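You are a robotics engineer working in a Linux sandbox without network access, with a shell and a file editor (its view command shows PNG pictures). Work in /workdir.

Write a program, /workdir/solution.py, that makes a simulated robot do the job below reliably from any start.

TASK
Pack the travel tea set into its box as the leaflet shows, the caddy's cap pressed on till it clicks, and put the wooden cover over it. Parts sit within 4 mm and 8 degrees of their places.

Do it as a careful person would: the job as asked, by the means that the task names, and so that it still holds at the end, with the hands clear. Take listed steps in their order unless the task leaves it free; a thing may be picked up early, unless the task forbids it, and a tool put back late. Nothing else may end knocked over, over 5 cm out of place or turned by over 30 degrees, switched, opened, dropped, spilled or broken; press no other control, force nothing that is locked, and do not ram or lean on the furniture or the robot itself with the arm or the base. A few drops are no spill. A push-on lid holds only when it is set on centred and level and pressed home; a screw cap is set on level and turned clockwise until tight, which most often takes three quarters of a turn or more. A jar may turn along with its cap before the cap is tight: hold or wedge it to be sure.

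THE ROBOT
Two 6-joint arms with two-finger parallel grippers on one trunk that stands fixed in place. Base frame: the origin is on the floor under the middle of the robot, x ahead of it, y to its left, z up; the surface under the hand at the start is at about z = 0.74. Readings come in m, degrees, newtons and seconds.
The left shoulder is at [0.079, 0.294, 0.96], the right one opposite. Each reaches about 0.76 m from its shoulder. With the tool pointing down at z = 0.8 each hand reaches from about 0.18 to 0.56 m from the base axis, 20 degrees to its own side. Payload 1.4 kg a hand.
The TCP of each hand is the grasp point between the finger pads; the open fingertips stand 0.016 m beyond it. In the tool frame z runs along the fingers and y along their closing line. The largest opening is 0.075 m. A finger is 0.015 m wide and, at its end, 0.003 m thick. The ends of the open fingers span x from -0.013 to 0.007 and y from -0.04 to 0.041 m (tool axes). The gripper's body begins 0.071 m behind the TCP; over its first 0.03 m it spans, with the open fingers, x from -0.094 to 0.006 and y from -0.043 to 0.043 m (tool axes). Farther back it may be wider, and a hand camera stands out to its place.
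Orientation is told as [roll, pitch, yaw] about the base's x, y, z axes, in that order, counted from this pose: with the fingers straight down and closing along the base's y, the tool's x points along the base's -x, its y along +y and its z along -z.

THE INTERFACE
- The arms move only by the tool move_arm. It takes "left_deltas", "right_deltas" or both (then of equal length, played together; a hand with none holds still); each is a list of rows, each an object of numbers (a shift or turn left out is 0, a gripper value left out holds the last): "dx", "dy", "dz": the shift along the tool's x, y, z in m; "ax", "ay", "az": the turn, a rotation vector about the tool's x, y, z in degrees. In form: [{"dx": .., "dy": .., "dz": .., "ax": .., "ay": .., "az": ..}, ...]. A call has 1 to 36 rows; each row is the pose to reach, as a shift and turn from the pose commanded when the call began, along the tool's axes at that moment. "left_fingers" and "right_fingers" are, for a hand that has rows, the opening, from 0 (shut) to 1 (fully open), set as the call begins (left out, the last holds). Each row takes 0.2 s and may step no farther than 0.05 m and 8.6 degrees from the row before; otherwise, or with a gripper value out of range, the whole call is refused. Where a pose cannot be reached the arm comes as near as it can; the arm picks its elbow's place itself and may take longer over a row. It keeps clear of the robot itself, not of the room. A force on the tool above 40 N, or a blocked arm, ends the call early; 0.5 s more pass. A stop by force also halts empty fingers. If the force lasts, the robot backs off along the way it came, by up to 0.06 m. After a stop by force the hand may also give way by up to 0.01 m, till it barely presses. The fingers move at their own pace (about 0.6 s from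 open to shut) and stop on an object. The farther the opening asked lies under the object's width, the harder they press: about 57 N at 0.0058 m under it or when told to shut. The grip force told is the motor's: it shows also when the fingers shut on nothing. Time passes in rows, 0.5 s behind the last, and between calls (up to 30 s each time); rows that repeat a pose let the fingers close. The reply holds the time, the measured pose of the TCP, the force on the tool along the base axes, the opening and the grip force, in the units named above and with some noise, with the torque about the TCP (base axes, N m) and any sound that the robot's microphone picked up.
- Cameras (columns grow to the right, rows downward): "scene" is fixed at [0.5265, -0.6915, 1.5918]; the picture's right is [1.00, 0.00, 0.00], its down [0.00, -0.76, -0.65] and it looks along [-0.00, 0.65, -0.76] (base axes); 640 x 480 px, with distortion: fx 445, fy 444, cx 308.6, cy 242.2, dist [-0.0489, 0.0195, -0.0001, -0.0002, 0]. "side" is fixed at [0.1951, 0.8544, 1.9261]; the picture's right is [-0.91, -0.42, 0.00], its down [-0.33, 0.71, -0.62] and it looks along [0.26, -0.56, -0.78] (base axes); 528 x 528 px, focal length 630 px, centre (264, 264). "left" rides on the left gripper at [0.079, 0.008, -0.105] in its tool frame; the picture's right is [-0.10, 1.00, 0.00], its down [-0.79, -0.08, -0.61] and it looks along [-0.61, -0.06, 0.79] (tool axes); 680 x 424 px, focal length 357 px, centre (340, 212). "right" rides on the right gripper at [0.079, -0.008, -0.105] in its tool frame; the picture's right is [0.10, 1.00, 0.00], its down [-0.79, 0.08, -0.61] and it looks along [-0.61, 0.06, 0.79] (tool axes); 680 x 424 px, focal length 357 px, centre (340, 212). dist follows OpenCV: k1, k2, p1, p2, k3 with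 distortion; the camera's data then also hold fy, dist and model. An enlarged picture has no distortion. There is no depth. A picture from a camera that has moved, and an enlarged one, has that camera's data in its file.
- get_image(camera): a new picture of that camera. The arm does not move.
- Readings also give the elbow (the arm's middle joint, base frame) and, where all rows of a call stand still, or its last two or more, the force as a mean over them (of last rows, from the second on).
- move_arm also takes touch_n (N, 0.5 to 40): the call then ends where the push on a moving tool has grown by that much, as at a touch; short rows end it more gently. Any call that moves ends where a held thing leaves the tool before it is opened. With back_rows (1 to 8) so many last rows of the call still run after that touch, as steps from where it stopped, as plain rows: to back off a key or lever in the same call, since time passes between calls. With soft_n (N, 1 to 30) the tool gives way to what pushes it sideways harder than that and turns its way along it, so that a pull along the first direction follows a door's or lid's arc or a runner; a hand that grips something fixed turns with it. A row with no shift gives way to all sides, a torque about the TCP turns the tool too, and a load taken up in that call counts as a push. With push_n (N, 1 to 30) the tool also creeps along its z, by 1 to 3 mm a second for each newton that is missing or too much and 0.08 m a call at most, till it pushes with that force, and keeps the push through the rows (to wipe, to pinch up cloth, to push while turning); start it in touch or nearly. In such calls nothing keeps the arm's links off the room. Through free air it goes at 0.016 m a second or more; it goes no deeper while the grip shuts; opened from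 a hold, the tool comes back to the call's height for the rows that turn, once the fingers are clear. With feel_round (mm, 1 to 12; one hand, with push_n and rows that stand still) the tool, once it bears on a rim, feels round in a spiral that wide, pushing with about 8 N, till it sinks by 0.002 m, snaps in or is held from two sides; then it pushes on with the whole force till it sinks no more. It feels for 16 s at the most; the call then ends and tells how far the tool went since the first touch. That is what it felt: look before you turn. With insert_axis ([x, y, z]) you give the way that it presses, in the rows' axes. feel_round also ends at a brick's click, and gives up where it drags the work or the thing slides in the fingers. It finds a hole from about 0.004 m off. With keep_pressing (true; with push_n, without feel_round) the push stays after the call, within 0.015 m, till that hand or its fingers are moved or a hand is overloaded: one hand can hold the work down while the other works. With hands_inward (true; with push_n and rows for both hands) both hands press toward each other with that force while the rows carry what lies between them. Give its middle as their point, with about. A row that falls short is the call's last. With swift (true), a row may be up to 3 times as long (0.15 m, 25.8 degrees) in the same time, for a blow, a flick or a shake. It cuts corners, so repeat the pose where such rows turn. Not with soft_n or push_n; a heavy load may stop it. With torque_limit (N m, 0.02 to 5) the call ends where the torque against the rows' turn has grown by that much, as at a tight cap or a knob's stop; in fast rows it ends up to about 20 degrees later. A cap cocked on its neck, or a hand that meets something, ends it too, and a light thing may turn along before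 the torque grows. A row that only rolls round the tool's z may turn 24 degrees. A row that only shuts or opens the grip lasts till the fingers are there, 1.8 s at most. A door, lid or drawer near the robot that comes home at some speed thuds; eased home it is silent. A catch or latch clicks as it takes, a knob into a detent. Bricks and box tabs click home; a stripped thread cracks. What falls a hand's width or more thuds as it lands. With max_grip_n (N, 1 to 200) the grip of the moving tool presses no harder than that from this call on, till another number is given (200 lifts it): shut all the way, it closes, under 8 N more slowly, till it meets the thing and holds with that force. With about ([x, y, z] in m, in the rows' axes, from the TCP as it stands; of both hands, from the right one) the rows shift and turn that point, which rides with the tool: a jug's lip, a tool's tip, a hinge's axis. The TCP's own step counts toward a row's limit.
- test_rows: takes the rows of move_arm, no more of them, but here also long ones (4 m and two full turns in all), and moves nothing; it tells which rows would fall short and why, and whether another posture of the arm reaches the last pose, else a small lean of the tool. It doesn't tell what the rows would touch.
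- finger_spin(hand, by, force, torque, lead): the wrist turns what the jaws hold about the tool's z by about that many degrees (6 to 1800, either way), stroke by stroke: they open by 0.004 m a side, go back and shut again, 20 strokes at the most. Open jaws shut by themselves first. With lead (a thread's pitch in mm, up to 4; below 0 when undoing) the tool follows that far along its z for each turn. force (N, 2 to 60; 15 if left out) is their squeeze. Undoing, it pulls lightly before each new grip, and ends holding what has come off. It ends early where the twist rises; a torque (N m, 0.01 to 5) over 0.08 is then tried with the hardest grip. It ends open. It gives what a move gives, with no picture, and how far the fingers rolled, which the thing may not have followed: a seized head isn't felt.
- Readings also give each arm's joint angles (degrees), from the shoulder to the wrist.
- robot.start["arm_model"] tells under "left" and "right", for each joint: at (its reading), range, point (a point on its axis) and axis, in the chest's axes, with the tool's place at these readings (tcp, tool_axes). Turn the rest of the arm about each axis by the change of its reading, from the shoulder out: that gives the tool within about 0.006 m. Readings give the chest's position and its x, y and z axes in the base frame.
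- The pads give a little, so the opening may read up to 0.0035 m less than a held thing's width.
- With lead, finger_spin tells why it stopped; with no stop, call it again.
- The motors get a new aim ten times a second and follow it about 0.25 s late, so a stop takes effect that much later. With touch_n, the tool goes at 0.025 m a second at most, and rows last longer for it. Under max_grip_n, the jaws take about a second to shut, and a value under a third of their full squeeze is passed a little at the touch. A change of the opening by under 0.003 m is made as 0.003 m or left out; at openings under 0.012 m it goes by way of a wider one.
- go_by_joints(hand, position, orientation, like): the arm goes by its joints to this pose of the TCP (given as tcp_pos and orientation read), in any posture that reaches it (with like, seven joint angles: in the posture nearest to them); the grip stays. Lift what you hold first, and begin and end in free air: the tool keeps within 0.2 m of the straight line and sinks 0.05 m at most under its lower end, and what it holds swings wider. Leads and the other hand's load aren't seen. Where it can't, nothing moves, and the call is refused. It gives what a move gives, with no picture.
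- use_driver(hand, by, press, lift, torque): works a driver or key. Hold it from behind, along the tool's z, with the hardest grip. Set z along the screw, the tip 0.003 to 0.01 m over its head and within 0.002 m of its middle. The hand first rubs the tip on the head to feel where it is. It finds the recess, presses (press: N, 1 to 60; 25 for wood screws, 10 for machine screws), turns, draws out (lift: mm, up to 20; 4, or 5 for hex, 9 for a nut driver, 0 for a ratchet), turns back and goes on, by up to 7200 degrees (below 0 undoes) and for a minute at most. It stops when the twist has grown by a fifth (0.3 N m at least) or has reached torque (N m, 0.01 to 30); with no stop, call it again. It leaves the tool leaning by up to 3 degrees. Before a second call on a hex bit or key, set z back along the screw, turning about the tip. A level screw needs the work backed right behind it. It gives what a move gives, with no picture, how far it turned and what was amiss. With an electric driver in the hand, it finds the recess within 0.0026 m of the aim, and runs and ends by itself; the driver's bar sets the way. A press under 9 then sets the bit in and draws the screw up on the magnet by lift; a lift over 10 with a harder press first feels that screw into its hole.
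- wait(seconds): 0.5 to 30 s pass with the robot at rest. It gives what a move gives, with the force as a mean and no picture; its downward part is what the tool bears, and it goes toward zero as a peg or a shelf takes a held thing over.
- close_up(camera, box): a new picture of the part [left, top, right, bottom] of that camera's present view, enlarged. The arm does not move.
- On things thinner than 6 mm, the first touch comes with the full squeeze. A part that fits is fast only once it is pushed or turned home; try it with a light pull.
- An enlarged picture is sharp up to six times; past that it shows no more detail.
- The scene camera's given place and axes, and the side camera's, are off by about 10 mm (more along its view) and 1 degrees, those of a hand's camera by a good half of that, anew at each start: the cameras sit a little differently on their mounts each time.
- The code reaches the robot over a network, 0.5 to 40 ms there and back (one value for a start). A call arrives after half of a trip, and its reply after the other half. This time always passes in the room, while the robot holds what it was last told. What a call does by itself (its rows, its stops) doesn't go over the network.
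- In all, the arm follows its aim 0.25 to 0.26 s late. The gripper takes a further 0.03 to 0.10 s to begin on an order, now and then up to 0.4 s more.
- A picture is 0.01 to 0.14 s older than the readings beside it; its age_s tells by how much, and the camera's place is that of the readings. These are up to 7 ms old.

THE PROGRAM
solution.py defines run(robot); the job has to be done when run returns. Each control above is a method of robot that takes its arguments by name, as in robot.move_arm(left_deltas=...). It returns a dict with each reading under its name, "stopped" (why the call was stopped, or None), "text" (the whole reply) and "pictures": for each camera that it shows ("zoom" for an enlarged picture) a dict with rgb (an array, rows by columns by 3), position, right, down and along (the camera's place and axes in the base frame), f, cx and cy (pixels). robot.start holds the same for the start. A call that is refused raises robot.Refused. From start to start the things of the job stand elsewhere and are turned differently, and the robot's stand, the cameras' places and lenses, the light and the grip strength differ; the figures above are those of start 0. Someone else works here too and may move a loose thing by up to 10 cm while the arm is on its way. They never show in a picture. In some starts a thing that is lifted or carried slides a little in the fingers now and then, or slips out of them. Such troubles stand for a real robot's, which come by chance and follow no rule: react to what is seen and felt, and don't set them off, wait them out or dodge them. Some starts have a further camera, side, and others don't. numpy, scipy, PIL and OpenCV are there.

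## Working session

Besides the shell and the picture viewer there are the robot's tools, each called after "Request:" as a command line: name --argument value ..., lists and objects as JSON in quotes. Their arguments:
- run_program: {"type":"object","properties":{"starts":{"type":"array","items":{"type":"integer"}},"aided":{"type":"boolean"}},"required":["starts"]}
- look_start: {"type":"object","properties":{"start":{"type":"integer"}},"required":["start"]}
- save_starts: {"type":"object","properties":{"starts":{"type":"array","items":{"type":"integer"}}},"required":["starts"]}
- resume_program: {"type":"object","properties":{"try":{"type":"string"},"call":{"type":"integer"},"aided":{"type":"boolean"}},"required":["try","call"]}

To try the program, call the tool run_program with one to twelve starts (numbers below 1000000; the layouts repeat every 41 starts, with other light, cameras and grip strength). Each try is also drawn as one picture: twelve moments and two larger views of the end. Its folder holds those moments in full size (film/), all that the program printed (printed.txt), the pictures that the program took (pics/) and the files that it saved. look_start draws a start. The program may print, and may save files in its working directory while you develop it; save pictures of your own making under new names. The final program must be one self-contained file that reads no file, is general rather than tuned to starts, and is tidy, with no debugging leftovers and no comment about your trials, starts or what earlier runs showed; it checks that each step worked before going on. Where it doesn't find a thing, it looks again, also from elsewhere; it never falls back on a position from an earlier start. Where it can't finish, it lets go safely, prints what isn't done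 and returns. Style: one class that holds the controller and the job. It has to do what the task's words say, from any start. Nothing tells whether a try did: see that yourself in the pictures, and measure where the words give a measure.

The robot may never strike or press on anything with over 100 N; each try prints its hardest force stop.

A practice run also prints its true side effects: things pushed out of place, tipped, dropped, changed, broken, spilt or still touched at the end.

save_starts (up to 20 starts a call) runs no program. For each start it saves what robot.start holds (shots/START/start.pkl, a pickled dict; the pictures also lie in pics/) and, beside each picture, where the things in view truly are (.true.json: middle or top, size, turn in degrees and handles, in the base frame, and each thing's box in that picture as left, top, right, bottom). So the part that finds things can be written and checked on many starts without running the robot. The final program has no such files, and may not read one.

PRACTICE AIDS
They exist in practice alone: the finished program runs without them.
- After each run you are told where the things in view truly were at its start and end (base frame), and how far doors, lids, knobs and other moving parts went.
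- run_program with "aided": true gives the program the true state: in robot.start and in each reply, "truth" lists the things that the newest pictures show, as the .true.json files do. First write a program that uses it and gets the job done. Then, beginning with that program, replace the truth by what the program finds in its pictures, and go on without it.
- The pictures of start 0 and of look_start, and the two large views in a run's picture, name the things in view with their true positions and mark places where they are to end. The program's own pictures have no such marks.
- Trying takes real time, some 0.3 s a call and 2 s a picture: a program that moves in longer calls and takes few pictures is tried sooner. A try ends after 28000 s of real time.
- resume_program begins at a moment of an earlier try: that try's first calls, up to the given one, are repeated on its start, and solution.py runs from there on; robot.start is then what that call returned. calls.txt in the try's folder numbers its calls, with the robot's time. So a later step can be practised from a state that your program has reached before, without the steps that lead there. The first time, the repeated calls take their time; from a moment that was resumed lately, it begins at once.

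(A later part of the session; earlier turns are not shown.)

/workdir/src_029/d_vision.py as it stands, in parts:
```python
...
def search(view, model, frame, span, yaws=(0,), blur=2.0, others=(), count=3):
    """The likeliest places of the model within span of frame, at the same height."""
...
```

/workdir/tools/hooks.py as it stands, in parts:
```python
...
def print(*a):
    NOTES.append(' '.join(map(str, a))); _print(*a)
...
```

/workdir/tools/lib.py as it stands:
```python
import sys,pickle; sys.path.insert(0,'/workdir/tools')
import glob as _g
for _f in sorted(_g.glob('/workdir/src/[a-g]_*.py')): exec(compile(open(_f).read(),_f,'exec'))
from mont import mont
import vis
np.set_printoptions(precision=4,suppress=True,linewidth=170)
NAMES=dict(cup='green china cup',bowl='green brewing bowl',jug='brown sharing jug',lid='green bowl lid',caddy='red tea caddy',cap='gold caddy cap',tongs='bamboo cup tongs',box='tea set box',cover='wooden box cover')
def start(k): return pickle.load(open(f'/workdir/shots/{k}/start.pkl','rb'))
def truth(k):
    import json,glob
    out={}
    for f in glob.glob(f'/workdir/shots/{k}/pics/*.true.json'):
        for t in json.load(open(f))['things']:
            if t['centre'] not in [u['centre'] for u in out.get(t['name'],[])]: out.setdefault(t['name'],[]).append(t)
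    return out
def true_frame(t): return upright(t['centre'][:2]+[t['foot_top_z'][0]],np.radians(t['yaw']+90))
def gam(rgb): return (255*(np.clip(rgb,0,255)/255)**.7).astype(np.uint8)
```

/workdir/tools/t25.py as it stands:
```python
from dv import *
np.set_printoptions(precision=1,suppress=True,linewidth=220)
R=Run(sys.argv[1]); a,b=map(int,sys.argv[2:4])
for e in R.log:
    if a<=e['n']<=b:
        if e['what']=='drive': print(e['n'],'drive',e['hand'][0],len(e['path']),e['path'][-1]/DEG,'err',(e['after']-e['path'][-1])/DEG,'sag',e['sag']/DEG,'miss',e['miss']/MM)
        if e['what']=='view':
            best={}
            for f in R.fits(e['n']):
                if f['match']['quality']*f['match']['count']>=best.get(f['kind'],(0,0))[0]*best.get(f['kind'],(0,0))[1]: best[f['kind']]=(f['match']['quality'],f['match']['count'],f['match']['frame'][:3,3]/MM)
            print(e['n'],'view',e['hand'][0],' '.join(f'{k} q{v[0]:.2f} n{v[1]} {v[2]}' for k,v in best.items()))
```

Request:
run_program --starts '[16,17,18,20,21,22,23,24,25,26,28,29]' --aided true

```text
start 16: the program ran to its end; ended at 588 s after 293 calls; force stops 0; side effects: none; picture: runs/030_start16/film.png
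truly, at the start (base frame, m): tea set box middle [0.466, -0.059, 0.756], turned -87.0 degrees; green brewing bowl middle [0.506, -0.455, 0.769], turned 0.0 degrees; green bowl lid middle [0.507, 0.239, 0.758], turned -2.0 degrees; brown sharing jug middle [0.507, 0.331, 0.775], turned -92.0 degrees; green china cup middle [0.499, 0.147, 0.76], turned -2.0 degrees; green china cup middle [0.417, 0.333, 0.76], turned -2.0 degrees; green china cup middle [0.411, 0.243, 0.76], turned -2.0 degrees; green china cup middle [0.409, 0.153, 0.76], turned -2.0 degrees; red tea caddy middle [0.5, -0.273, 0.774], turned 0.0 degrees; bamboo cup tongs middle [0.415, -0.365, 0.752], turned -86.0 degrees; wooden box cover middle [0.708, -0.06, 0.801], turned -83.0 degrees; gold caddy cap middle [0.502, -0.36, 0.752], turned 0.0 degrees; cream tea tray middle [0.471, 0.24, 0.747], turned -92.0 degrees; cream tea tray middle [0.47, -0.365, 0.747], turned -90.0 degrees
truly, at the end (base frame, m): tea set box middle [0.466, -0.058, 0.756], turned -87.0 degrees; green brewing bowl middle [0.503, 0.023, 0.777], turned 52.0 degrees; green bowl lid middle [0.503, 0.024, 0.81], turned -20.0 degrees; brown sharing jug middle [0.505, -0.056, 0.783], turned -87.0 degrees; green china cup middle [0.418, 0.02, 0.768], turned -13.0 degrees; green china cup middle [0.419, 0.02, 0.798], turned -42.0 degrees; green china cup middle [0.419, 0.02, 0.788], turned -30.0 degrees; green china cup middle [0.419, 0.02, 0.778], turned -19.0 degrees; red tea caddy middle [0.511, -0.139, 0.782], turned 20.0 degrees; bamboo cup tongs middle [0.423, -0.096, 0.774], turned -87.0 degrees; wooden box cover middle [0.465, -0.058, 0.813], turned -87.0 degrees; gold caddy cap middle [0.511, -0.139, 0.811], turned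 30.0 degrees; cream tea tray middle [0.471, -0.365, 0.747], turned -90.0 degrees; striped towel middle [0.484, -0.631, 0.755], its own corners [[0.614, -0.596, 0.741], [0.363, -0.529, 0.741], [0.366, -0.736, 0.741], [0.618, -0.723, 0.744]], 34% lying open; green t-shirt middle [0.523, 0.568, 0.746], its own corners (two of the hem, then the upper outer ends) [[0.681, 0.617, 0.749], [0.68, 0.524, 0.747], [0.578, 0.47, 0.75], [0.578, 0.667, 0.737]], the middle of its top edge [0.706, 0.571, 0.742], 27% lying open; cream tea tray middle [0.471, 0.24, 0.747], turned -92.0 degrees
VERDICT OK 
real 1339 cpu 140 sim 588.4 calls 292

start 17: the program ran to its end; ended at 568 s after 287 calls; force stops 0; side effects: none; picture: runs/030_start17/film.png
truly, at the start (base frame, m): tea set box middle [0.46, -0.11, 0.756], turned -90.0 degrees; green brewing bowl middle [0.506, -0.505, 0.769], turned 0.0 degrees; green bowl lid middle [0.502, 0.192, 0.758], turned 3.0 degrees; brown sharing jug middle [0.493, 0.284, 0.775], turned -87.0 degrees; green china cup middle [0.503, 0.1, 0.76], turned 3.0 degrees; green china cup middle [0.403, 0.277, 0.76], turned 3.0 degrees; green china cup middle [0.406, 0.187, 0.76], turned 3.0 degrees; green china cup middle [0.413, 0.097, 0.76], turned 3.0 degrees; red tea caddy middle [0.5, -0.323, 0.774], turned 0.0 degrees; bamboo cup tongs middle [0.415, -0.415, 0.752], turned -86.0 degrees; wooden box cover middle [0.693, -0.133, 0.801], turned -86.0 degrees; gold caddy cap middle [0.502, -0.41, 0.752], turned 0.0 degrees; cream tea tray middle [0.466, 0.19, 0.747], turned -87.0 degrees; cream tea tray middle [0.47, -0.415, 0.747], turned -90.0 degrees
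truly, at the end (base frame, m): tea set box middle [0.46, -0.11, 0.756], turned -90.0 degrees; green brewing bowl middle [0.501, -0.031, 0.777], turned 51.0 degrees; green bowl lid middle [0.501, -0.032, 0.81], turned -28.0 degrees; brown sharing jug middle [0.498, -0.11, 0.783], turned -88.0 degrees; green china cup middle [0.418, -0.028, 0.778], turned -18.0 degrees; green china cup middle [0.418, -0.028, 0.798], turned -40.0 degrees; green china cup middle [0.417, -0.028, 0.788], turned -29.0 degrees; green china cup middle [0.418, -0.028, 0.768], turned -9.0 degrees; red tea caddy middle [0.5, -0.193, 0.782], turned 15.0 degrees; bamboo cup tongs middle [0.413, -0.147, 0.774], turned -90.0 degrees; wooden box cover middle [0.462, -0.109, 0.813], turned -90.0 degrees; gold caddy cap middle [0.5, -0.193, 0.811], turned 26.0 degrees; cream tea tray middle [0.47, -0.415, 0.747], turned -90.0 degrees; green t-shirt middle [0.523, 0.518, 0.746], its own corners (two of the hem, then the upper outer ends) [[0.681, 0.567, 0.749], [0.68, 0.474, 0.747], [0.578, 0.42, 0.75], [0.578, 0.617, 0.737]], the middle of its top edge [0.706, 0.521, 0.742], 27% lying open; striped towel middle [0.484, -0.681, 0.755], its own corners [[0.614, -0.646, 0.741], [0.363, -0.579, 0.741], [0.366, -0.786, 0.741], [0.618, -0.773, 0.744]], 34% lying open; cream tea tray middle [0.466, 0.19, 0.747], turned -87.0 degrees
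VERDICT OK 
real 1347 cpu 128 sim 568.4 calls 286

start 18: the program ran to its end; ended at 633 s after 311 calls; force stops 0; side effects: none; picture: runs/030_start18/film.png
truly, at the start (base frame, m): tea set box middle [0.511, -0.118, 0.756], turned -93.0 degrees; green brewing bowl middle [0.556, -0.505, 0.769], turned 0.0 degrees; green bowl lid middle [0.556, 0.193, 0.758], turned -1.0 degrees; brown sharing jug middle [0.553, 0.285, 0.775], turned -91.0 degrees; green china cup middle [0.55, 0.101, 0.76], turned -1.0 degrees; green china cup middle [0.463, 0.284, 0.76], turned -1.0 degrees; green china cup middle [0.46, 0.194, 0.76], turned -1.0 degrees; green china cup middle [0.46, 0.104, 0.76], turned -1.0 degrees; red tea caddy middle [0.55, -0.323, 0.774], turned 0.0 degrees; bamboo cup tongs middle [0.465, -0.415, 0.752], turned -86.0 degrees; wooden box cover middle [0.75, -0.142, 0.801], turned -85.0 degrees; gold caddy cap middle [0.552, -0.41, 0.752], turned 0.0 degrees; green t-shirt middle [0.573, 0.518, 0.746], its own corners (two of the hem, then the upper outer ends) [[0.731, 0.567, 0.749], [0.73, 0.474, 0.75], [0.628, 0.42, 0.75], [0.628, 0.617, 0.737]], the middle of its top edge [0.756, 0.521, 0.742], 27% lying open; cream tea tray middle [0.52, 0.193, 0.747], turned -91.0 degrees; cream tea tray middle [0.52, -0.415, 0.747], turned -90.0 degrees
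truly, at the end (base frame, m): tea set box middle [0.511, -0.118, 0.756], turned -93.0 degrees; green brewing bowl middle [0.553, -0.043, 0.777], turned 50.0 degrees; green bowl lid middle [0.552, -0.043, 0.81], turned -31.0 degrees; brown sharing jug middle [0.551, -0.123, 0.783], turned -93.0 degrees; green china cup middle [0.474, -0.033, 0.768], turned -11.0 degrees; green china cup middle [0.473, -0.033, 0.798], turned -41.0 degrees; green china cup middle [0.473, -0.033, 0.788], turned -29.0 degrees; green china cup middle [0.473, -0.033, 0.778], turned -11.0 degrees; red tea caddy middle [0.548, -0.204, 0.782], turned 11.0 degrees; bamboo cup tongs middle [0.464, -0.152, 0.774], turned -93.0 degrees; wooden box cover middle [0.511, -0.118, 0.813], turned -93.0 degrees; gold caddy cap middle [0.548, -0.204, 0.811], turned 28.0 degrees; cream tea tray middle [0.521, -0.415, 0.747], turned -90.0 degrees; green t-shirt middle [0.573, 0.518, 0.746], its own corners (two of the hem, then the upper outer ends) [[0.731, 0.567, 0.749], [0.73, 0.474, 0.75], [0.628, 0.42, 0.75], [0.628, 0.617, 0.737]], the middle of its top edge [0.756, 0.521, 0.742], 27% lying open; striped towel middle [0.534, -0.681, 0.755], its own corners [[0.664, -0.646, 0.741], [0.413, -0.579, 0.741], [0.416, -0.786, 0.741], [0.668, -0.773, 0.744]], 34% lying open; cream tea tray middle [0.52, 0.193, 0.747], turned -91.0 degrees
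Trying again, as the cup isn't where it was.
  (at call 149)
VERDICT OK 
real 1373 cpu 143 sim 632.5 calls 310

start 20: the program ran to its end; ended at 614 s after 306 calls; force stops 0; side effects: none; picture: runs/030_start20/film.png
truly, at the start (base frame, m): tea set box middle [0.51, -0.02, 0.756], turned -86.0 degrees; green brewing bowl middle [0.556, -0.405, 0.769], turned 0.0 degrees; green bowl lid middle [0.56, 0.285, 0.758], turned 2.0 degrees; brown sharing jug middle [0.553, 0.377, 0.775], turned -88.0 degrees; green china cup middle [0.558, 0.193, 0.76], turned 2.0 degrees; green china cup middle [0.463, 0.373, 0.76], turned 2.0 degrees; green china cup middle [0.464, 0.283, 0.76], turned 2.0 degrees; green china cup middle [0.468, 0.193, 0.76], turned 2.0 degrees; red tea caddy middle [0.55, -0.223, 0.774], turned 0.0 degrees; bamboo cup tongs middle [0.465, -0.315, 0.752], turned -86.0 degrees; wooden box cover middle [0.749, -0.008, 0.801], turned -92.0 degrees; gold caddy cap middle [0.552, -0.31, 0.752], turned 0.0 degrees; cream tea tray middle [0.52, -0.315, 0.747], turned -90.0 degrees; cream tea tray middle [0.524, 0.284, 0.747], turned -88.0 degrees; green t-shirt middle [0.573, 0.618, 0.746], its own corners (two of the hem, then the upper outer ends) [[0.731, 0.667, 0.749], [0.73, 0.574, 0.747], [0.628, 0.52, 0.75], [0.628, 0.717, 0.737]], the middle of its top edge [0.756, 0.621, 0.742], 27% lying open
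truly, at the end (base frame, m): tea set box middle [0.51, -0.02, 0.756], turned -86.0 degrees; green brewing bowl middle [0.543, 0.06, 0.777], turned 53.0 degrees; green bowl lid middle [0.543, 0.06, 0.81], turned -42.0 degrees; brown sharing jug middle [0.549, -0.017, 0.783], turned -85.0 degrees; green china cup middle [0.463, 0.059, 0.778], turned -17.0 degrees; green china cup middle [0.463, 0.059, 0.798], turned -41.0 degrees; green china cup middle [0.463, 0.059, 0.788], turned -29.0 degrees; green china cup middle [0.462, 0.059, 0.768], turned -17.0 degrees; red tea caddy middle [0.556, -0.099, 0.782], turned 18.0 degrees; bamboo cup tongs middle [0.467, -0.059, 0.774], turned -86.0 degrees; wooden box cover middle [0.511, -0.019, 0.813], turned -87.0 degrees; gold caddy cap middle [0.556, -0.099, 0.811], turned 21.0 degrees; cream tea tray middle [0.524, 0.284, 0.747], turned -88.0 degrees; striped towel middle [0.534, -0.581, 0.755], its own corners [[0.664, -0.546, 0.741], [0.413, -0.479, 0.741], [0.416, -0.686, 0.741], [0.668, -0.673, 0.744]], 34% lying open; cream tea tray middle [0.521, -0.315, 0.747], turned -90.0 degrees; green t-shirt middle [0.573, 0.618, 0.746], its own corners (two of the hem, then the upper outer ends) [[0.731, 0.667, 0.749], [0.73, 0.574, 0.747], [0.628, 0.52, 0.75], [0.628, 0.717, 0.737]], the middle of its top edge [0.756, 0.621, 0.742], 27% lying open
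Trying again, as the lid isn't where it was.
  (at call 74)
VERDICT OK 
real 1362 cpu 141 sim 614.0 calls 305

start 21: the program ran to its end; ended at 553 s after 278 calls; force stops 0; side effects: none; picture: runs/030_start21/film.png
truly, at the start (base frame, m): tea set box middle [0.464, -0.058, 0.756], turned -91.0 degrees; green brewing bowl middle [0.506, -0.455, 0.769], turned 0.0 degrees; green bowl lid middle [0.507, 0.246, 0.758], turned -1.0 degrees; brown sharing jug middle [0.506, 0.338, 0.775], turned -91.0 degrees; green china cup middle [0.501, 0.154, 0.76], turned -1.0 degrees; green china cup middle [0.416, 0.338, 0.76], turned -1.0 degrees; green china cup middle [0.411, 0.248, 0.76], turned -1.0 degrees; green china cup middle [0.411, 0.158, 0.76], turned -1.0 degrees; red tea caddy middle [0.5, -0.273, 0.774], turned 0.0 degrees; bamboo cup tongs middle [0.415, -0.365, 0.752], turned -86.0 degrees; wooden box cover middle [0.691, -0.061, 0.801], turned -88.0 degrees; gold caddy cap middle [0.502, -0.36, 0.752], turned 0.0 degrees; cream tea tray middle [0.471, 0.247, 0.747], turned -91.0 degrees; cream tea tray middle [0.47, -0.365, 0.747], turned -90.0 degrees
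truly, at the end (base frame, m): tea set box middle [0.464, -0.058, 0.756], turned -91.0 degrees; green brewing bowl middle [0.505, 0.02, 0.777], turned 51.0 degrees; green bowl lid middle [0.506, 0.019, 0.81], turned -27.0 degrees; brown sharing jug middle [0.502, -0.059, 0.783], turned -92.0 degrees; green china cup middle [0.421, 0.024, 0.768], turned -28.0 degrees; green china cup middle [0.421, 0.025, 0.798], turned -47.0 degrees; green china cup middle [0.421, 0.024, 0.788], turned -28.0 degrees; green china cup middle [0.421, 0.024, 0.778], turned -18.0 degrees; red tea caddy middle [0.502, -0.141, 0.782], turned 18.0 degrees; bamboo cup tongs middle [0.417, -0.093, 0.774], turned -90.0 degrees; wooden box cover middle [0.462, -0.059, 0.813], turned -91.0 degrees; gold caddy cap middle [0.502, -0.141, 0.811], turned 25.0 degrees; cream tea tray middle [0.471, -0.365, 0.747], turned -90.0 degrees; striped towel middle [0.484, -0.631, 0.755], its own corners [[0.614, -0.596, 0.741], [0.363, -0.529, 0.741], [0.366, -0.736, 0.741], [0.618, -0.723, 0.744]], 34% lying open; green t-shirt middle [0.523, 0.568, 0.746], its own corners (two of the hem, then the upper outer ends) [[0.681, 0.617, 0.749], [0.68, 0.524, 0.75], [0.578, 0.47, 0.75], [0.578, 0.667, 0.737]], the middle of its top edge [0.706, 0.571, 0.742], 27% lying open; cream tea tray middle [0.471, 0.247, 0.747], turned -91.0 degrees
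VERDICT OK 
real 1239 cpu 132 sim 552.6 calls 277

start 22: the program ran to its end; ended at 563 s after 288 calls; force stops 0; side effects: none; picture: runs/030_start22/film.png
truly, at the start (base frame, m): tea set box middle [0.473, -0.058, 0.756], turned -89.0 degrees; green brewing bowl middle [0.504, -0.455, 0.769], turned -3.0 degrees; green bowl lid middle [0.507, 0.246, 0.758], turned -5.0 degrees; brown sharing jug middle [0.511, 0.338, 0.775], turned -95.0 degrees; green china cup middle [0.495, 0.155, 0.76], turned -5.0 degrees; green china cup middle [0.421, 0.343, 0.76], turned -5.0 degrees; green china cup middle [0.411, 0.254, 0.76], turned -5.0 degrees; green china cup middle [0.406, 0.164, 0.76], turned -5.0 degrees; red tea caddy middle [0.506, -0.273, 0.774], turned -3.0 degrees; bamboo cup tongs middle [0.417, -0.361, 0.752], turned -89.0 degrees; wooden box cover middle [0.683, -0.067, 0.801], turned -90.0 degrees; gold caddy cap middle [0.505, -0.36, 0.752], turned -3.0 degrees; cream tea tray middle [0.471, 0.249, 0.747], turned -95.0 degrees; cream tea tray middle [0.472, -0.363, 0.747], turned -93.0 degrees
truly, at the end (base frame, m): tea set box middle [0.473, -0.058, 0.756], turned -89.0 degrees; green brewing bowl middle [0.512, 0.021, 0.777], turned 52.0 degrees; green bowl lid middle [0.513, 0.021, 0.81], turned -34.0 degrees; brown sharing jug middle [0.51, -0.058, 0.783], turned -86.0 degrees; green china cup middle [0.429, 0.022, 0.768], turned -16.0 degrees; green china cup middle [0.428, 0.023, 0.798], turned -58.0 degrees; green china cup middle [0.428, 0.023, 0.788], turned -35.0 degrees; green china cup middle [0.428, 0.022, 0.778], turned -16.0 degrees; red tea caddy middle [0.515, -0.141, 0.782], turned 16.0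 degrees; bamboo cup tongs middle [0.427, -0.094, 0.774], turned -89.0 degrees; wooden box cover middle [0.472, -0.059, 0.813], turned -89.0 degrees; gold caddy cap middle [0.515, -0.141, 0.811], turned 28.0 degrees; cream tea tray middle [0.472, -0.363, 0.747], turned -93.0 degrees; striped towel middle [0.484, -0.631, 0.755], its own corners [[0.614, -0.596, 0.741], [0.363, -0.529, 0.741], [0.366, -0.736, 0.741], [0.618, -0.723, 0.744]], 34% lying open; green t-shirt middle [0.523, 0.568, 0.746], its own corners (two of the hem, then the upper outer ends) [[0.681, 0.617, 0.749], [0.68, 0.524, 0.747], [0.578, 0.47, 0.75], [0.578, 0.667, 0.737]], the middle of its top edge [0.706, 0.571, 0.742], 27% lying open; cream tea tray middle [0.471, 0.249, 0.747], turned -95.0 degrees
Trying again, as the lid isn't where it was.
  (at call 74)
   [282] !! move_arm ["right hand out of reach, approached as far as the arm can: row 1 (row 1: the arm can't take that pose from this posture; short by 0.0 m and 3.0 degree"]
   [284] !! go_by_joints []
VERDICT OK jug [-3.   1.4  0. ] tilt 0 yaw 3.0
real 1340 cpu 131 sim 563.4 calls 287

start 23: the program ran to its end; ended at 550 s after 280 calls; force stops 0; side effects: none; picture: runs/030_start23/film.png
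truly, at the start (base frame, m): tea set box middle [0.51, -0.01, 0.756], turned -90.0 degrees; green brewing bowl middle [0.556, -0.405, 0.769], turned 0.0 degrees; green bowl lid middle [0.554, 0.309, 0.758], turned -1.0 degrees; brown sharing jug middle [0.551, 0.401, 0.775], turned -91.0 degrees; green china cup middle [0.549, 0.217, 0.76], turned -1.0 degrees; green china cup middle [0.461, 0.4, 0.76], turned -1.0 degrees; green china cup middle [0.458, 0.31, 0.76], turned -1.0 degrees; green china cup middle [0.459, 0.22, 0.76], turned -1.0 degrees; red tea caddy middle [0.55, -0.223, 0.774], turned 0.0 degrees; bamboo cup tongs middle [0.465, -0.315, 0.752], turned -86.0 degrees; wooden box cover middle [0.749, -0.015, 0.801], turned -86.0 degrees; gold caddy cap middle [0.552, -0.31, 0.752], turned 0.0 degrees; cream tea tray middle [0.518, 0.309, 0.747], turned -91.0 degrees; cream tea tray middle [0.52, -0.315, 0.747], turned -90.0 degrees; striped towel middle [0.534, -0.581, 0.755], its own corners [[0.664, -0.546, 0.741], [0.413, -0.479, 0.741], [0.416, -0.686, 0.741], [0.668, -0.673, 0.744]], 34% lying open
truly, at the end (base frame, m): tea set box middle [0.51, -0.01, 0.756], turned -90.0 degrees; green brewing bowl middle [0.551, 0.068, 0.777], turned 52.0 degrees; green bowl lid middle [0.551, 0.067, 0.81], turned -28.0 degrees; brown sharing jug middle [0.551, -0.011, 0.783], turned -90.0 degrees; green china cup middle [0.467, 0.072, 0.768], turned -22.0 degrees; green china cup middle [0.468, 0.071, 0.798], turned -43.0 degrees; green china cup middle [0.468, 0.072, 0.788], turned -28.0 degrees; green china cup middle [0.467, 0.071, 0.778], turned -24.0 degrees; red tea caddy middle [0.552, -0.093, 0.782], turned 17.0 degrees; bamboo cup tongs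 middle [0.464, -0.047, 0.774], turned -90.0 degrees; wooden box cover middle [0.512, -0.012, 0.813], turned -90.0 degrees; gold caddy cap middle [0.552, -0.093, 0.811], turned 27.0 degrees; cream tea tray middle [0.52, -0.315, 0.747], turned -90.0 degrees; cream tea tray middle [0.518, 0.309, 0.747], turned -91.0 degrees; striped towel middle [0.534, -0.581, 0.755], its own corners [[0.664, -0.546, 0.741], [0.413, -0.479, 0.741], [0.416, -0.686, 0.741], [0.668, -0.673, 0.744]], 34% lying open; green t-shirt middle [0.573, 0.618, 0.746], its own corners (two of the hem, then the upper outer ends) [[0.731, 0.667, 0.749], [0.73, 0.574, 0.75], [0.628, 0.52, 0.75], [0.628, 0.717, 0.737]], the middle of its top edge [0.756, 0.621, 0.742], 27% lying open
VERDICT OK 
real 1238 cpu 121 sim 550.1 calls 279

start 24: the program ran to its end; ended at 554 s after 281 calls; force stops 0; side effects: none; picture: runs/030_start24/film.png
truly, at the start (base frame, m): tea set box middle [0.46, -0.11, 0.756], turned -90.0 degrees; green brewing bowl middle [0.506, -0.505, 0.769], turned 0.0 degrees; green bowl lid middle [0.507, 0.206, 0.758], turned 4.0 degrees; brown sharing jug middle [0.497, 0.297, 0.775], turned -86.0 degrees; green china cup middle [0.509, 0.114, 0.76], turned 4.0 degrees; green china cup middle [0.407, 0.289, 0.76], turned 4.0 degrees; green china cup middle [0.411, 0.199, 0.76], turned 4.0 degrees; green china cup middle [0.419, 0.11, 0.76], turned 4.0 degrees; red tea caddy middle [0.5, -0.323, 0.774], turned 0.0 degrees; bamboo cup tongs middle [0.415, -0.415, 0.752], turned -86.0 degrees; wooden box cover middle [0.674, -0.106, 0.801], turned -86.0 degrees; gold caddy cap middle [0.502, -0.41, 0.752], turned 0.0 degrees; cream tea tray middle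 [0.471, 0.203, 0.747], turned -86.0 degrees; cream tea tray middle [0.47, -0.415, 0.747], turned -90.0 degrees
truly, at the end (base frame, m): tea set box middle [0.46, -0.11, 0.756], turned -90.0 degrees; green brewing bowl middle [0.501, -0.032, 0.777], turned 54.0 degrees; green bowl lid middle [0.501, -0.033, 0.81], turned -27.0 degrees; brown sharing jug middle [0.501, -0.111, 0.783], turned -90.0 degrees; green china cup middle [0.418, -0.03, 0.778], turned -15.0 degrees; green china cup middle [0.419, -0.03, 0.798], turned -38.0 degrees; green china cup middle [0.418, -0.03, 0.788], turned -26.0 degrees; green china cup middle [0.418, -0.03, 0.768], turned -15.0 degrees; red tea caddy middle [0.501, -0.193, 0.782], turned 20.0 degrees; bamboo cup tongs middle [0.416, -0.145, 0.774], turned -90.0 degrees; wooden box cover middle [0.462, -0.109, 0.813], turned -90.0 degrees; gold caddy cap middle [0.501, -0.193, 0.811], turned 31.0 degrees; cream tea tray middle [0.47, -0.415, 0.747], turned -90.0 degrees; green t-shirt middle [0.523, 0.518, 0.746], its own corners (two of the hem, then the upper outer ends) [[0.681, 0.567, 0.749], [0.68, 0.474, 0.749], [0.578, 0.42, 0.75], [0.578, 0.617, 0.737]], the middle of its top edge [0.706, 0.521, 0.742], 27% lying open; striped towel middle [0.484, -0.681, 0.755], its own corners [[0.614, -0.646, 0.741], [0.363, -0.579, 0.741], [0.366, -0.786, 0.741], [0.618, -0.773, 0.744]], 34% lying open; cream tea tray middle [0.471, 0.203, 0.747], turned -86.0 degrees
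VERDICT OK 
real 1263 cpu 125 sim 554.4 calls 280

start 25: the program ran to its end; ended at 575 s after 288 calls; force stops 0; side effects: none; picture: runs/030_start25/film.png
truly, at the start (base frame, m): tea set box middle [0.46, 0.003, 0.756], turned -91.0 degrees; green brewing bowl middle [0.506, -0.405, 0.769], turned 0.0 degrees; green bowl lid middle [0.506, 0.295, 0.758], turned 0.0 degrees; brown sharing jug middle [0.502, 0.387, 0.775], turned -90.0 degrees; green china cup middle [0.502, 0.203, 0.76], turned 0.0 degrees; green china cup middle [0.412, 0.385, 0.76], turned 0.0 degrees; green china cup middle [0.41, 0.295, 0.76], turned 0.0 degrees; green china cup middle [0.412, 0.205, 0.76], turned 0.0 degrees; red tea caddy middle [0.5, -0.223, 0.774], turned 0.0 degrees; bamboo cup tongs middle [0.415, -0.315, 0.752], turned -86.0 degrees; wooden box cover middle [0.672, -0.017, 0.801], turned -91.0 degrees; gold caddy cap middle [0.502, -0.31, 0.752], turned 0.0 degrees; cream tea tray middle [0.47, 0.295, 0.747], turned -90.0 degrees; cream tea tray middle [0.47, -0.315, 0.747], turned -90.0 degrees
truly, at the end (base frame, m): tea set box middle [0.46, 0.003, 0.756], turned -91.0 degrees; green brewing bowl middle [0.499, 0.078, 0.777], turned 54.0 degrees; green bowl lid middle [0.5, 0.077, 0.81], turned -28.0 degrees; brown sharing jug middle [0.498, 0.001, 0.783], turned -92.0 degrees; green china cup middle [0.417, 0.086, 0.768], turned -22.0 degrees; green china cup middle [0.417, 0.087, 0.798], turned -46.0 degrees; green china cup middle [0.417, 0.086, 0.788], turned -35.0 degrees; green china cup middle [0.417, 0.086, 0.778], turned -21.0 degrees; red tea caddy middle [0.498, -0.082, 0.782], turned 17.0 degrees; bamboo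 cup tongs middle [0.412, -0.033, 0.774], turned -91.0 degrees; wooden box cover middle [0.46, 0.003, 0.813], turned -91.0 degrees; gold caddy cap middle [0.498, -0.082, 0.811], turned 25.0 degrees; cream tea tray middle [0.47, -0.315, 0.747], turned -90.0 degrees; striped towel middle [0.484, -0.581, 0.755], its own corners [[0.614, -0.546, 0.741], [0.363, -0.479, 0.741], [0.366, -0.686, 0.741], [0.618, -0.673, 0.744]], 34% lying open; cream tea tray middle [0.47, 0.295, 0.747], turned -90.0 degrees; green t-shirt middle [0.523, 0.618, 0.746], its own corners (two of the hem, then the upper outer ends) [[0.681, 0.667, 0.749], [0.68, 0.574, 0.748], [0.578, 0.52, 0.75], [0.578, 0.717, 0.737]], the middle of its top edge [0.706, 0.621, 0.742], 27% lying open
Trying again, as the lid isn't where it was.
  (at call 70)
VERDICT OK bowl [-2.3 -2.3  0. ] tilt 0 yaw 0; lid [-1.3 -3.3  0. ] tilt 0 yaw 0
real 1353 cpu 132 sim 575.3 calls 287

start 26: the program ran to its end; ended at 590 s after 300 calls; force stops 0; side effects: none; picture: runs/030_start26/film.png
truly, at the start (base frame, m): tea set box middle [0.46, 0.031, 0.756], turned -87.0 degrees; green brewing bowl middle [0.506, -0.355, 0.769], turned 0.0 degrees; green bowl lid middle [0.505, 0.354, 0.758], turned 6.0 degrees; brown sharing jug middle [0.49, 0.445, 0.775], turned -84.0 degrees; green china cup middle [0.511, 0.262, 0.76], turned 6.0 degrees; green china cup middle [0.401, 0.433, 0.76], turned 6.0 degrees; green china cup middle [0.409, 0.343, 0.76], turned 6.0 degrees; green china cup middle [0.421, 0.254, 0.76], turned 6.0 degrees; red tea caddy middle [0.5, -0.173, 0.774], turned 0.0 degrees; bamboo cup tongs middle [0.415, -0.265, 0.752], turned -86.0 degrees; wooden box cover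 middle [0.668, 0.029, 0.801], turned -92.0 degrees; gold caddy cap middle [0.502, -0.26, 0.752], turned 0.0 degrees; cream tea tray middle [0.469, 0.35, 0.747], turned -84.0 degrees; cream tea tray middle [0.47, -0.265, 0.747], turned -90.0 degrees
truly, at the end (base frame, m): tea set box middle [0.461, 0.031, 0.756], turned -87.0 degrees; green brewing bowl middle [0.498, 0.112, 0.777], turned 56.0 degrees; green bowl lid middle [0.498, 0.112, 0.81], turned -26.0 degrees; brown sharing jug middle [0.499, 0.031, 0.783], turned -87.0 degrees; green china cup middle [0.415, 0.109, 0.778], turned -20.0 degrees; green china cup middle [0.415, 0.109, 0.798], turned -46.0 degrees; green china cup middle [0.415, 0.109, 0.788], turned -35.0 degrees; green china cup middle [0.414, 0.109, 0.768], turned -10.0 degrees; red tea caddy middle [0.504, -0.05, 0.782], turned 1.0 degrees; bamboo cup tongs middle [0.416, -0.009, 0.774], turned -87.0 degrees; wooden box cover middle [0.46, 0.031, 0.813], turned -87.0 degrees; gold caddy cap middle [0.504, -0.05, 0.811], turned 28.0 degrees; striped towel middle [0.484, -0.531, 0.755], its own corners [[0.614, -0.496, 0.741], [0.363, -0.429, 0.741], [0.366, -0.636, 0.741], [0.618, -0.623, 0.744]], 34% lying open; cream tea tray middle [0.469, 0.35, 0.747], turned -84.0 degrees; cream tea tray middle [0.47, -0.265, 0.747], turned -90.0 degrees; green t-shirt middle [0.523, 0.668, 0.746], its own corners (two of the hem, then the upper outer ends) [[0.681, 0.717, 0.749], [0.68, 0.624, 0.749], [0.578, 0.57, 0.75], [0.578, 0.767, 0.737]], the middle of its top edge [0.706, 0.671, 0.742], 27% lying open
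   [294] !! move_arm ["left hand out of reach, approached as far as the arm can: row 1 (row 1: the arm can't take that pose from this posture; short by 0.0 m and 3.0 degrees"]
   [296] !! go_by_joints []
VERDICT OK 
real 1380 cpu 134 sim 590.0 calls 299

start 28: the program ran to its end; ended at 792 s after 397 calls; force stops 0; side effects: none; picture: runs/030_start28/film.png
truly, at the start (base frame, m): tea set box middle [0.462, -0.056, 0.756], turned -91.0 degrees; green brewing bowl middle [0.506, -0.455, 0.769], turned 0.0 degrees; green bowl lid middle [0.506, 0.245, 0.758], turned 0.0 degrees; brown sharing jug middle [0.502, 0.337, 0.775], turned -90.0 degrees; green china cup middle [0.502, 0.153, 0.76], turned 0.0 degrees; green china cup middle [0.412, 0.335, 0.76], turned 0.0 degrees; green china cup middle [0.41, 0.245, 0.76], turned 0.0 degrees; green china cup middle [0.412, 0.155, 0.76], turned 0.0 degrees; red tea caddy middle [0.5, -0.273, 0.774], turned 0.0 degrees; bamboo cup tongs middle [0.415, -0.365, 0.752], turned -86.0 degrees; wooden box cover middle [0.685, -0.052, 0.801], turned -92.0 degrees; gold caddy cap middle [0.502, -0.36, 0.752], turned 0.0 degrees; cream tea tray middle [0.47, -0.365, 0.747], turned -90.0 degrees; cream tea tray middle [0.47, 0.245, 0.747], turned -90.0 degrees; striped towel middle [0.484, -0.631, 0.755], its own corners [[0.614, -0.596, 0.741], [0.363, -0.529, 0.741], [0.366, -0.736, 0.741], [0.618, -0.723, 0.744]], 34% lying open
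truly, at the end (base frame, m): tea set box middle [0.462, -0.056, 0.756], turned -91.0 degrees; green brewing bowl middle [0.502, 0.021, 0.777], turned 59.0 degrees; green bowl lid middle [0.502, 0.022, 0.81], turned -22.0 degrees; brown sharing jug middle [0.501, -0.056, 0.783], turned -86.0 degrees; green china cup middle [0.423, 0.026, 0.768], turned -19.0 degrees; green china cup middle [0.423, 0.026, 0.798], turned -40.0 degrees; green china cup middle [0.423, 0.026, 0.788], turned -28.0 degrees; green china cup middle [0.423, 0.026, 0.778], turned -15.0 degrees; red tea caddy middle [0.5, -0.139, 0.782], turned 21.0 degrees; bamboo cup tongs middle [0.414, -0.09, 0.774], turned -91.0 degrees; wooden box cover middle [0.461, -0.055, 0.813], turned -91.0 degrees; gold caddy cap middle [0.5, -0.139, 0.811], turned 22.0 degrees; cream tea tray middle [0.47, -0.365, 0.747], turned -90.0 degrees; striped towel middle [0.484, -0.631, 0.755], its own corners [[0.614, -0.596, 0.741], [0.363, -0.529, 0.741], [0.366, -0.736, 0.741], [0.618, -0.723, 0.744]], 34% lying open; green t-shirt middle [0.523, 0.568, 0.746], its own corners (two of the hem, then the upper outer ends) [[0.681, 0.617, 0.749], [0.68, 0.524, 0.747], [0.578, 0.47, 0.75], [0.578, 0.667, 0.737]], the middle of its top edge [0.706, 0.571, 0.742], 27% lying open; cream tea tray middle [0.47, 0.245, 0.747], turned -90.0 degrees
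meet the other arm; short by 0.006 m and 1.0 degrees)']
   [316] !! move_arm ['right hand out of reach, approached as far as the arm can: row 1 (row 1: the arm would meet the other arm; short by 0.03 m and 4.0 degrees)']
Trying again, as the right arm fell short.
  (at call 316)
   [317] !! move_arm ['right hand out of reach, approached as far as the arm can: row 1 (row 1: the arm would meet the other arm; short by 0.006 m and 0.0 degrees)']
   [320] !! go_by_joints []
   [347] !! move_arm ['right hand out of reach, approached as far as the arm can: row 14 (row 14: the arm would meet the other arm; short by 0.004 m and 1.0 degrees)']
   [349] !! move_arm ['right hand out of reach, approached as far as the arm can: row 1 (row 1: the arm would meet the other arm; short by 0.004 m and 1.0 degrees)']
   [351] !! move_arm ['right hand out of reach, approached as far as the arm can: row 1 (row 1: the arm would meet the other arm; short by 0.021 m and 0.0 degrees)']
   [353] !! move_arm ['right hand out of reach, approached as far as the arm can: row 1 (row 1: the arm would meet the other arm; short by 0.004 m and 1.0 degrees)']
   [355] !! move_arm ['right hand out of reach, approached as far as the arm can: row 1 (row 1: the arm would meet the other arm; short by 0.02 m and 0.0 degrees)']
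   [357] !! move_arm ['right hand out of reach, approached as far as the arm can: row 1 (row 1: the arm would meet the other arm; short by 0.003 m and 0.0 degrees)']
   [359] !! move_arm ['right hand out of reach, approached as far as the arm can: row 1 (row 1: the arm would meet the other arm; short by 0.021 m and 0.0 degrees)']
   [361] !! move_arm ['right hand out of reach, approached as far as the arm can: row 1 (row 1: the arm would meet the other arm; short by 0.004 m and 1.0 degrees)']
   [363] !! move_arm ['right hand out of reach, approached as far as the arm can: row 1 (row 1: the arm would meet the other arm; short by 0.02 m and 0.0 degrees)']
   [369] !! move_arm ['right hand out of reach, approached as far as the arm can: row 7 (row 7: the arm would meet the other arm; short by 0.003 m and 0.0 degrees)']
   [370] !! go_by_joints []
   [372] !! move_arm ['right hand out of reach, approached as far as the arm can: row 2 (row 2: the arm would meet the other arm; short by 0.004 m and 0.0 degrees)']
   [373] !! go_by_joints []
Trying again, as the right arm fell short.
  (at call 373)
VERDICT OK jug [-1.   2.7  0. ] tilt 0 yaw 5.0
real 1686 cpu 213 sim 791.7 calls 385

start 29: the program ran to its end; ended at 584 s after 293 calls; force stops 0; side effects: none; picture: runs/030_start29/film.png
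truly, at the start (base frame, m): tea set box middle [0.46, -0.06, 0.756], turned -90.0 degrees; green brewing bowl middle [0.506, -0.455, 0.769], turned 0.0 degrees; green bowl lid middle [0.503, 0.233, 0.758], turned -3.0 degrees; brown sharing jug middle [0.503, 0.325, 0.775], turned -93.0 degrees; green china cup middle [0.495, 0.142, 0.76], turned -3.0 degrees; green china cup middle [0.413, 0.328, 0.76], turned -3.0 degrees; green china cup middle [0.407, 0.238, 0.76], turned -3.0 degrees; green china cup middle [0.405, 0.148, 0.76], turned -3.0 degrees; red tea caddy middle [0.5, -0.273, 0.774], turned 0.0 degrees; bamboo cup tongs middle [0.415, -0.365, 0.752], turned -86.0 degrees; wooden box cover middle [0.703, -0.076, 0.801], turned -93.0 degrees; gold caddy cap middle [0.502, -0.36, 0.752], turned 0.0 degrees; cream tea tray middle [0.467, 0.235, 0.747], turned -93.0 degrees; cream tea tray middle [0.47, -0.365, 0.747], turned -90.0 degrees
truly, at the end (base frame, m): tea set box middle [0.46, -0.06, 0.756], turned -90.0 degrees; green brewing bowl middle [0.497, 0.017, 0.777], turned 56.0 degrees; green bowl lid middle [0.498, 0.016, 0.81], turned -28.0 degrees; brown sharing jug middle [0.499, -0.061, 0.783], turned -90.0 degrees; green china cup middle [0.415, 0.023, 0.768], turned -10.0 degrees; green china cup middle [0.416, 0.023, 0.798], turned -40.0 degrees; green china cup middle [0.416, 0.023, 0.788], turned -28.0 degrees; green china cup middle [0.416, 0.024, 0.778], turned -17.0 degrees; red tea caddy middle [0.499, -0.143, 0.782], turned 19.0 degrees; bamboo cup tongs middle [0.414, -0.096, 0.774], turned -90.0 degrees; wooden box cover middle [0.458, -0.062, 0.813], turned -90.0 degrees; gold caddy cap middle [0.499, -0.143, 0.811], turned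 28.0 degrees; cream tea tray middle [0.473, -0.365, 0.747], turned -90.0 degrees; striped towel middle [0.484, -0.631, 0.755], its own corners [[0.614, -0.596, 0.741], [0.363, -0.529, 0.741], [0.366, -0.736, 0.741], [0.618, -0.723, 0.744]], 34% lying open; green t-shirt middle [0.523, 0.568, 0.746], its own corners (two of the hem, then the upper outer ends) [[0.681, 0.617, 0.749], [0.68, 0.524, 0.747], [0.578, 0.47, 0.75], [0.578, 0.667, 0.737]], the middle of its top edge [0.706, 0.571, 0.742], 27% lying open; cream tea tray middle [0.467, 0.235, 0.747], turned -93.0 degrees
VERDICT OK 
real 1322 cpu 131 sim 584.2 calls 292
```

```bash
cd /workdir/tools; cat > t27.py <<'E'
import re,glob,sys,numpy as np
np.set_printoptions(precision=1,suppress=True,linewidth=200)
for d in sorted(glob.glob(f'../runs/{sys.argv[1]}_*')):
    L=open(d+'/notes.txt').read().split('\n'); last=None; out=[]
    for l in L:
        m=re.search(r'miss \[([^\]]*)\]',l)
        if m: last=np.array(m[1].split(),float)
        m=re.search(r'seated (\w+) True \[([^\]]*)\]',l)
        if m and last is not None and m[1] in sys.argv[2:]:
            s=np.array(m[2].split(),float); out.append(f"{m[1]} {np.hypot(*last[:2]):.1f}>{np.hypot(*s[:2]):.1f}"+(f' yaw {last[5]}>{s[5]}' if m[1]=='jug' else '')); last=None
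    print(d[-2:],' | '.join(out))
E
python t27.py 030 bowl lid jug cup; for s in 20 22 25; do python t25.py 030_start$s 66 80 | grep view | grep lid | cut -c1-150; echo; done; python t25.py 030_start18 140 160 | grep view | grep cup | cut -c1-150
```

```text
16 bowl 1.8>1.9 | lid 0.8>1.1 | jug 1.7>1.3 yaw -0.1>0.2 | cup 1.1>1.1 | cup 0.7>0.3 | cup 1.3>0.2 | cup 0.3>0.4 | jug 3.0>0.6 yaw 0.2>0.2
17 bowl 0.4>0.6 | lid 1.1>0.2 | jug 0.9>1.3 yaw -0.1>1.2 | cup 0.6>0.5 | cup 1.2>0.4 | cup 1.7>0.3 | cup 0.4>0.3 | jug 1.7>1.2 yaw 0.1>1.1
18 bowl 3.0>2.6 | lid 1.1>1.9 | jug 2.3>2.3 yaw 0.1>1.0 | cup 1.1>1.0 | cup 1.3>0.9 | cup 1.0>0.4 | cup 1.4>0.3 | jug 1.0>1.3 yaw 0.4>1.1
20 bowl 2.1>1.5 | lid 0.4>0.8 | jug 1.1>1.1 yaw 0.2>0.5 | cup 0.4>0.3 | cup 1.1>0.6 | cup 2.0>0.4 | cup 2.5>0.1 | jug 1.0>1.5 yaw -0.0>0.3
21 bowl 0.8>0.7 | lid 0.9>0.5 | jug 0.2>1.2 yaw -0.2>-2.0 | cup 1.2>0.8 | cup 0.6>0.1 | cup 1.0>0.4 | cup 3.0>0.8 | jug 0.7>0.9 yaw 0.5>-2.2
22 bowl 1.2>1.5 | lid 0.2>1.0 | jug 0.7>1.9 yaw -0.1>2.0 | cup 0.5>0.9 | cup 0.6>0.7 | cup 1.2>0.7 | cup 1.5>0.2 | jug 0.9>1.8 yaw 0.1>2.1
23 bowl 2.8>1.0 | lid 1.0>1.0 | jug 1.8>1.1 yaw 0.2>-0.8 | cup 1.2>0.6 | cup 2.4>0.8 | cup 2.1>0.2 | cup 3.0>0.4 | jug 0.7>2.2 yaw -0.1>-0.9
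24 bowl 0.6>0.6 | lid 0.7>0.7 | jug 2.3>1.0 yaw -0.2>-1.0 | cup 1.8>2.1 | cup 3.1>0.1 | cup 0.6>0.1 | cup 0.6>0.1 | jug 1.7>1.7 yaw 0.2>-0.9
25 bowl 3.5>2.1 | lid 0.4>1.7 | jug 1.1>2.1 yaw -0.4>-1.3 | cup 1.6>1.3 | cup 0.8>0.6 | cup 0.6>0.9 | cup 1.8>0.7 | jug 1.6>1.4 yaw -0.2>-1.3
26 bowl 1.6>1.7 | lid 0.7>0.7 | jug 1.0>2.2 yaw -0.2>0.1 | cup 1.2>1.6 | cup 2.5>0.1 | cup 1.9>0.7 | cup 0.7>0.5 | jug 1.4>2.1 yaw 0.0>0.1
28 bowl 1.5>2.4 | lid 0.5>0.6 | jug 0.8>1.3 yaw 0.2>4.4 | cup 2.5>2.3 | cup 0.9>0.8 | cup 1.5>0.4 | cup 0.8>0.9 | jug 1.3>0.7 yaw 0.0>4.4 | jug 4.7>1.2 yaw -0.2>4.4
29 bowl 3.4>3.1 | lid 0.6>0.8 | jug 0.6>0.7 yaw -0.0>0.0 | cup 2.4>2.1 | cup 1.8>0.1 | cup 1.4>0.1 | cup 1.3>0.5 | jug 0.2>1.1 yaw -0.0>-0.0
72 view l jug q0.85 n106 [528.9 398.4 745. ] cup q0.84 n114 [539.4 217.6 743.2] lid q0.93 n74 [538.5 309.9 743.5]
74 view l lid q0.00 n0 [538.5 309.9 743.5]
78 view l lid q0.91 n73 [566.3 324.5 742.7]
79 view l lid q0.93 n74 [565.1 324.3 743.8]

72 view l jug q0.89 n104 [508.9 330.  745.3] cup q0.84 n112 [491.3 149.9 743. ] lid q0.94 n68 [504.6 241.4 743.9]
74 view l lid q0.00 n0 [504.7 241.3 743.8]
78 view l lid q0.92 n73 [477.9 255.3 742.3]
79 view l lid q0.84 n66 [477.3 255.4 743. ]

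70 view l jug q0.71 n37 [530.1 369.5 746.6] cup q0.00 n0 [519.3 189.  744. ] lid q0.37 n22 [584.6 384.6 742.7]
74 view l lid q1.00 n80 [528.4 281.1 743.4]
75 view l lid q0.95 n76 [527.8 281.4 744.3]
77 view l jug q0.85 n104 [527.9 369.5 745.6] cup q0.86 n116 [520.3 188.6 744.3] lid q0.94 n68 [528.4 280.5 744.3]
79 view l lid q0.91 n72 [527.8 280.4 744.6]

141 view l cup q0.93 n83 [473.6 -35.4 768.7] box q0.96 n262 [ 510.6 -119.9  740. ]
144 view l cup q0.86 n56 [474.  -34.1 752.1] box q0.94 n236 [ 511.  -119.6  739.7]
147 view l box q0.96 n265 [ 511.6 -119.4  740.8] cup q0.79 n99 [475.  -34.4 752.7]
149 view l cup q0.79 n34 [463.6 194.5 744.4]
153 view l cup q0.63 n89 [542.  120.5 742.8]
154 view l cup q0.86 n121 [543.2 119.8 742.8]
156 view l cup q0.77 n105 [543.4 119.  744.3]
158 view l cup q0.83 n110 [542.5 119.1 744.4]
```

View /workdir/runs/030_start28/film.png

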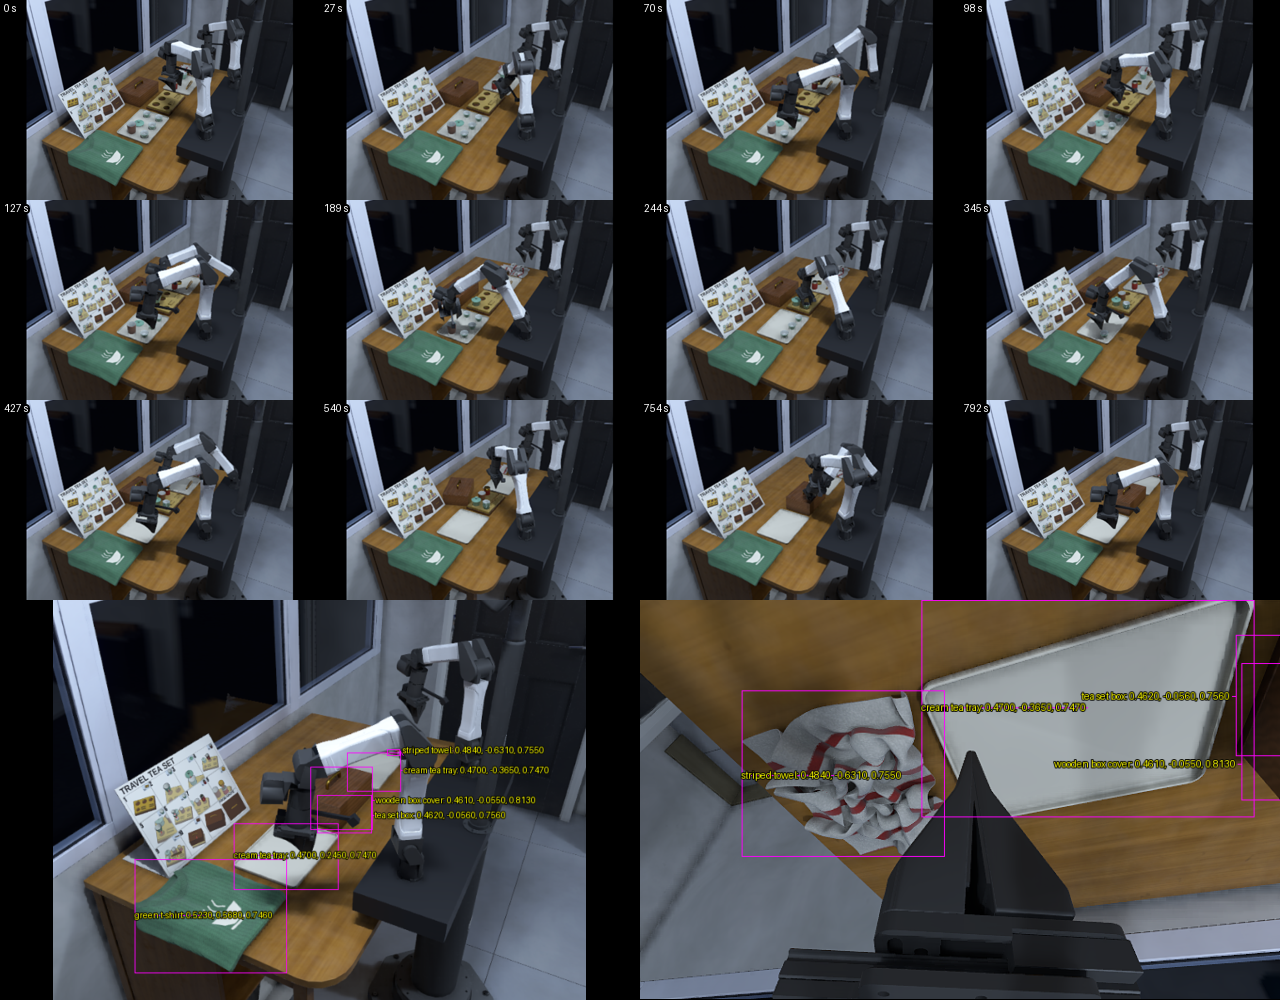

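```bash
cd /workdir/tools; python t25.py 030_start25 40 52 | grep view | cut -c1-170; python dv.py 030_start25 42 43 44 45 46 47 48 70
```

```text
42 view l lid q0.81 n64 [586.7 385.7 744.3] jug q0.72 n99 [526.3 369.2 745.1] cup q0.65 n95 [436.  374.7 745.1]
43 view l jug q0.86 n120 [527.3 369.8 744.2]
44 view l cup q0.80 n118 [436.1 374.8 744.9]
45 view l cup q0.84 n122 [430.7 284.8 744.1]
46 view l cup q0.67 n98 [429.  194.7 743.6]
47 view l cup q0.82 n112 [519.3 189.  743. ]
48 view l lid q0.96 n23 [586.3 385.4 744.2]
51 view r tongs q0.00 n0 [ 411.5 -330.   744. ] cap q0.96 n43 [ 499.  -330.2  744.2] caddy q0.00 n0 [ 502.3 -241.   744. ] bowl q0.84 n99 [ 498.8 -425.5  746.9]
```

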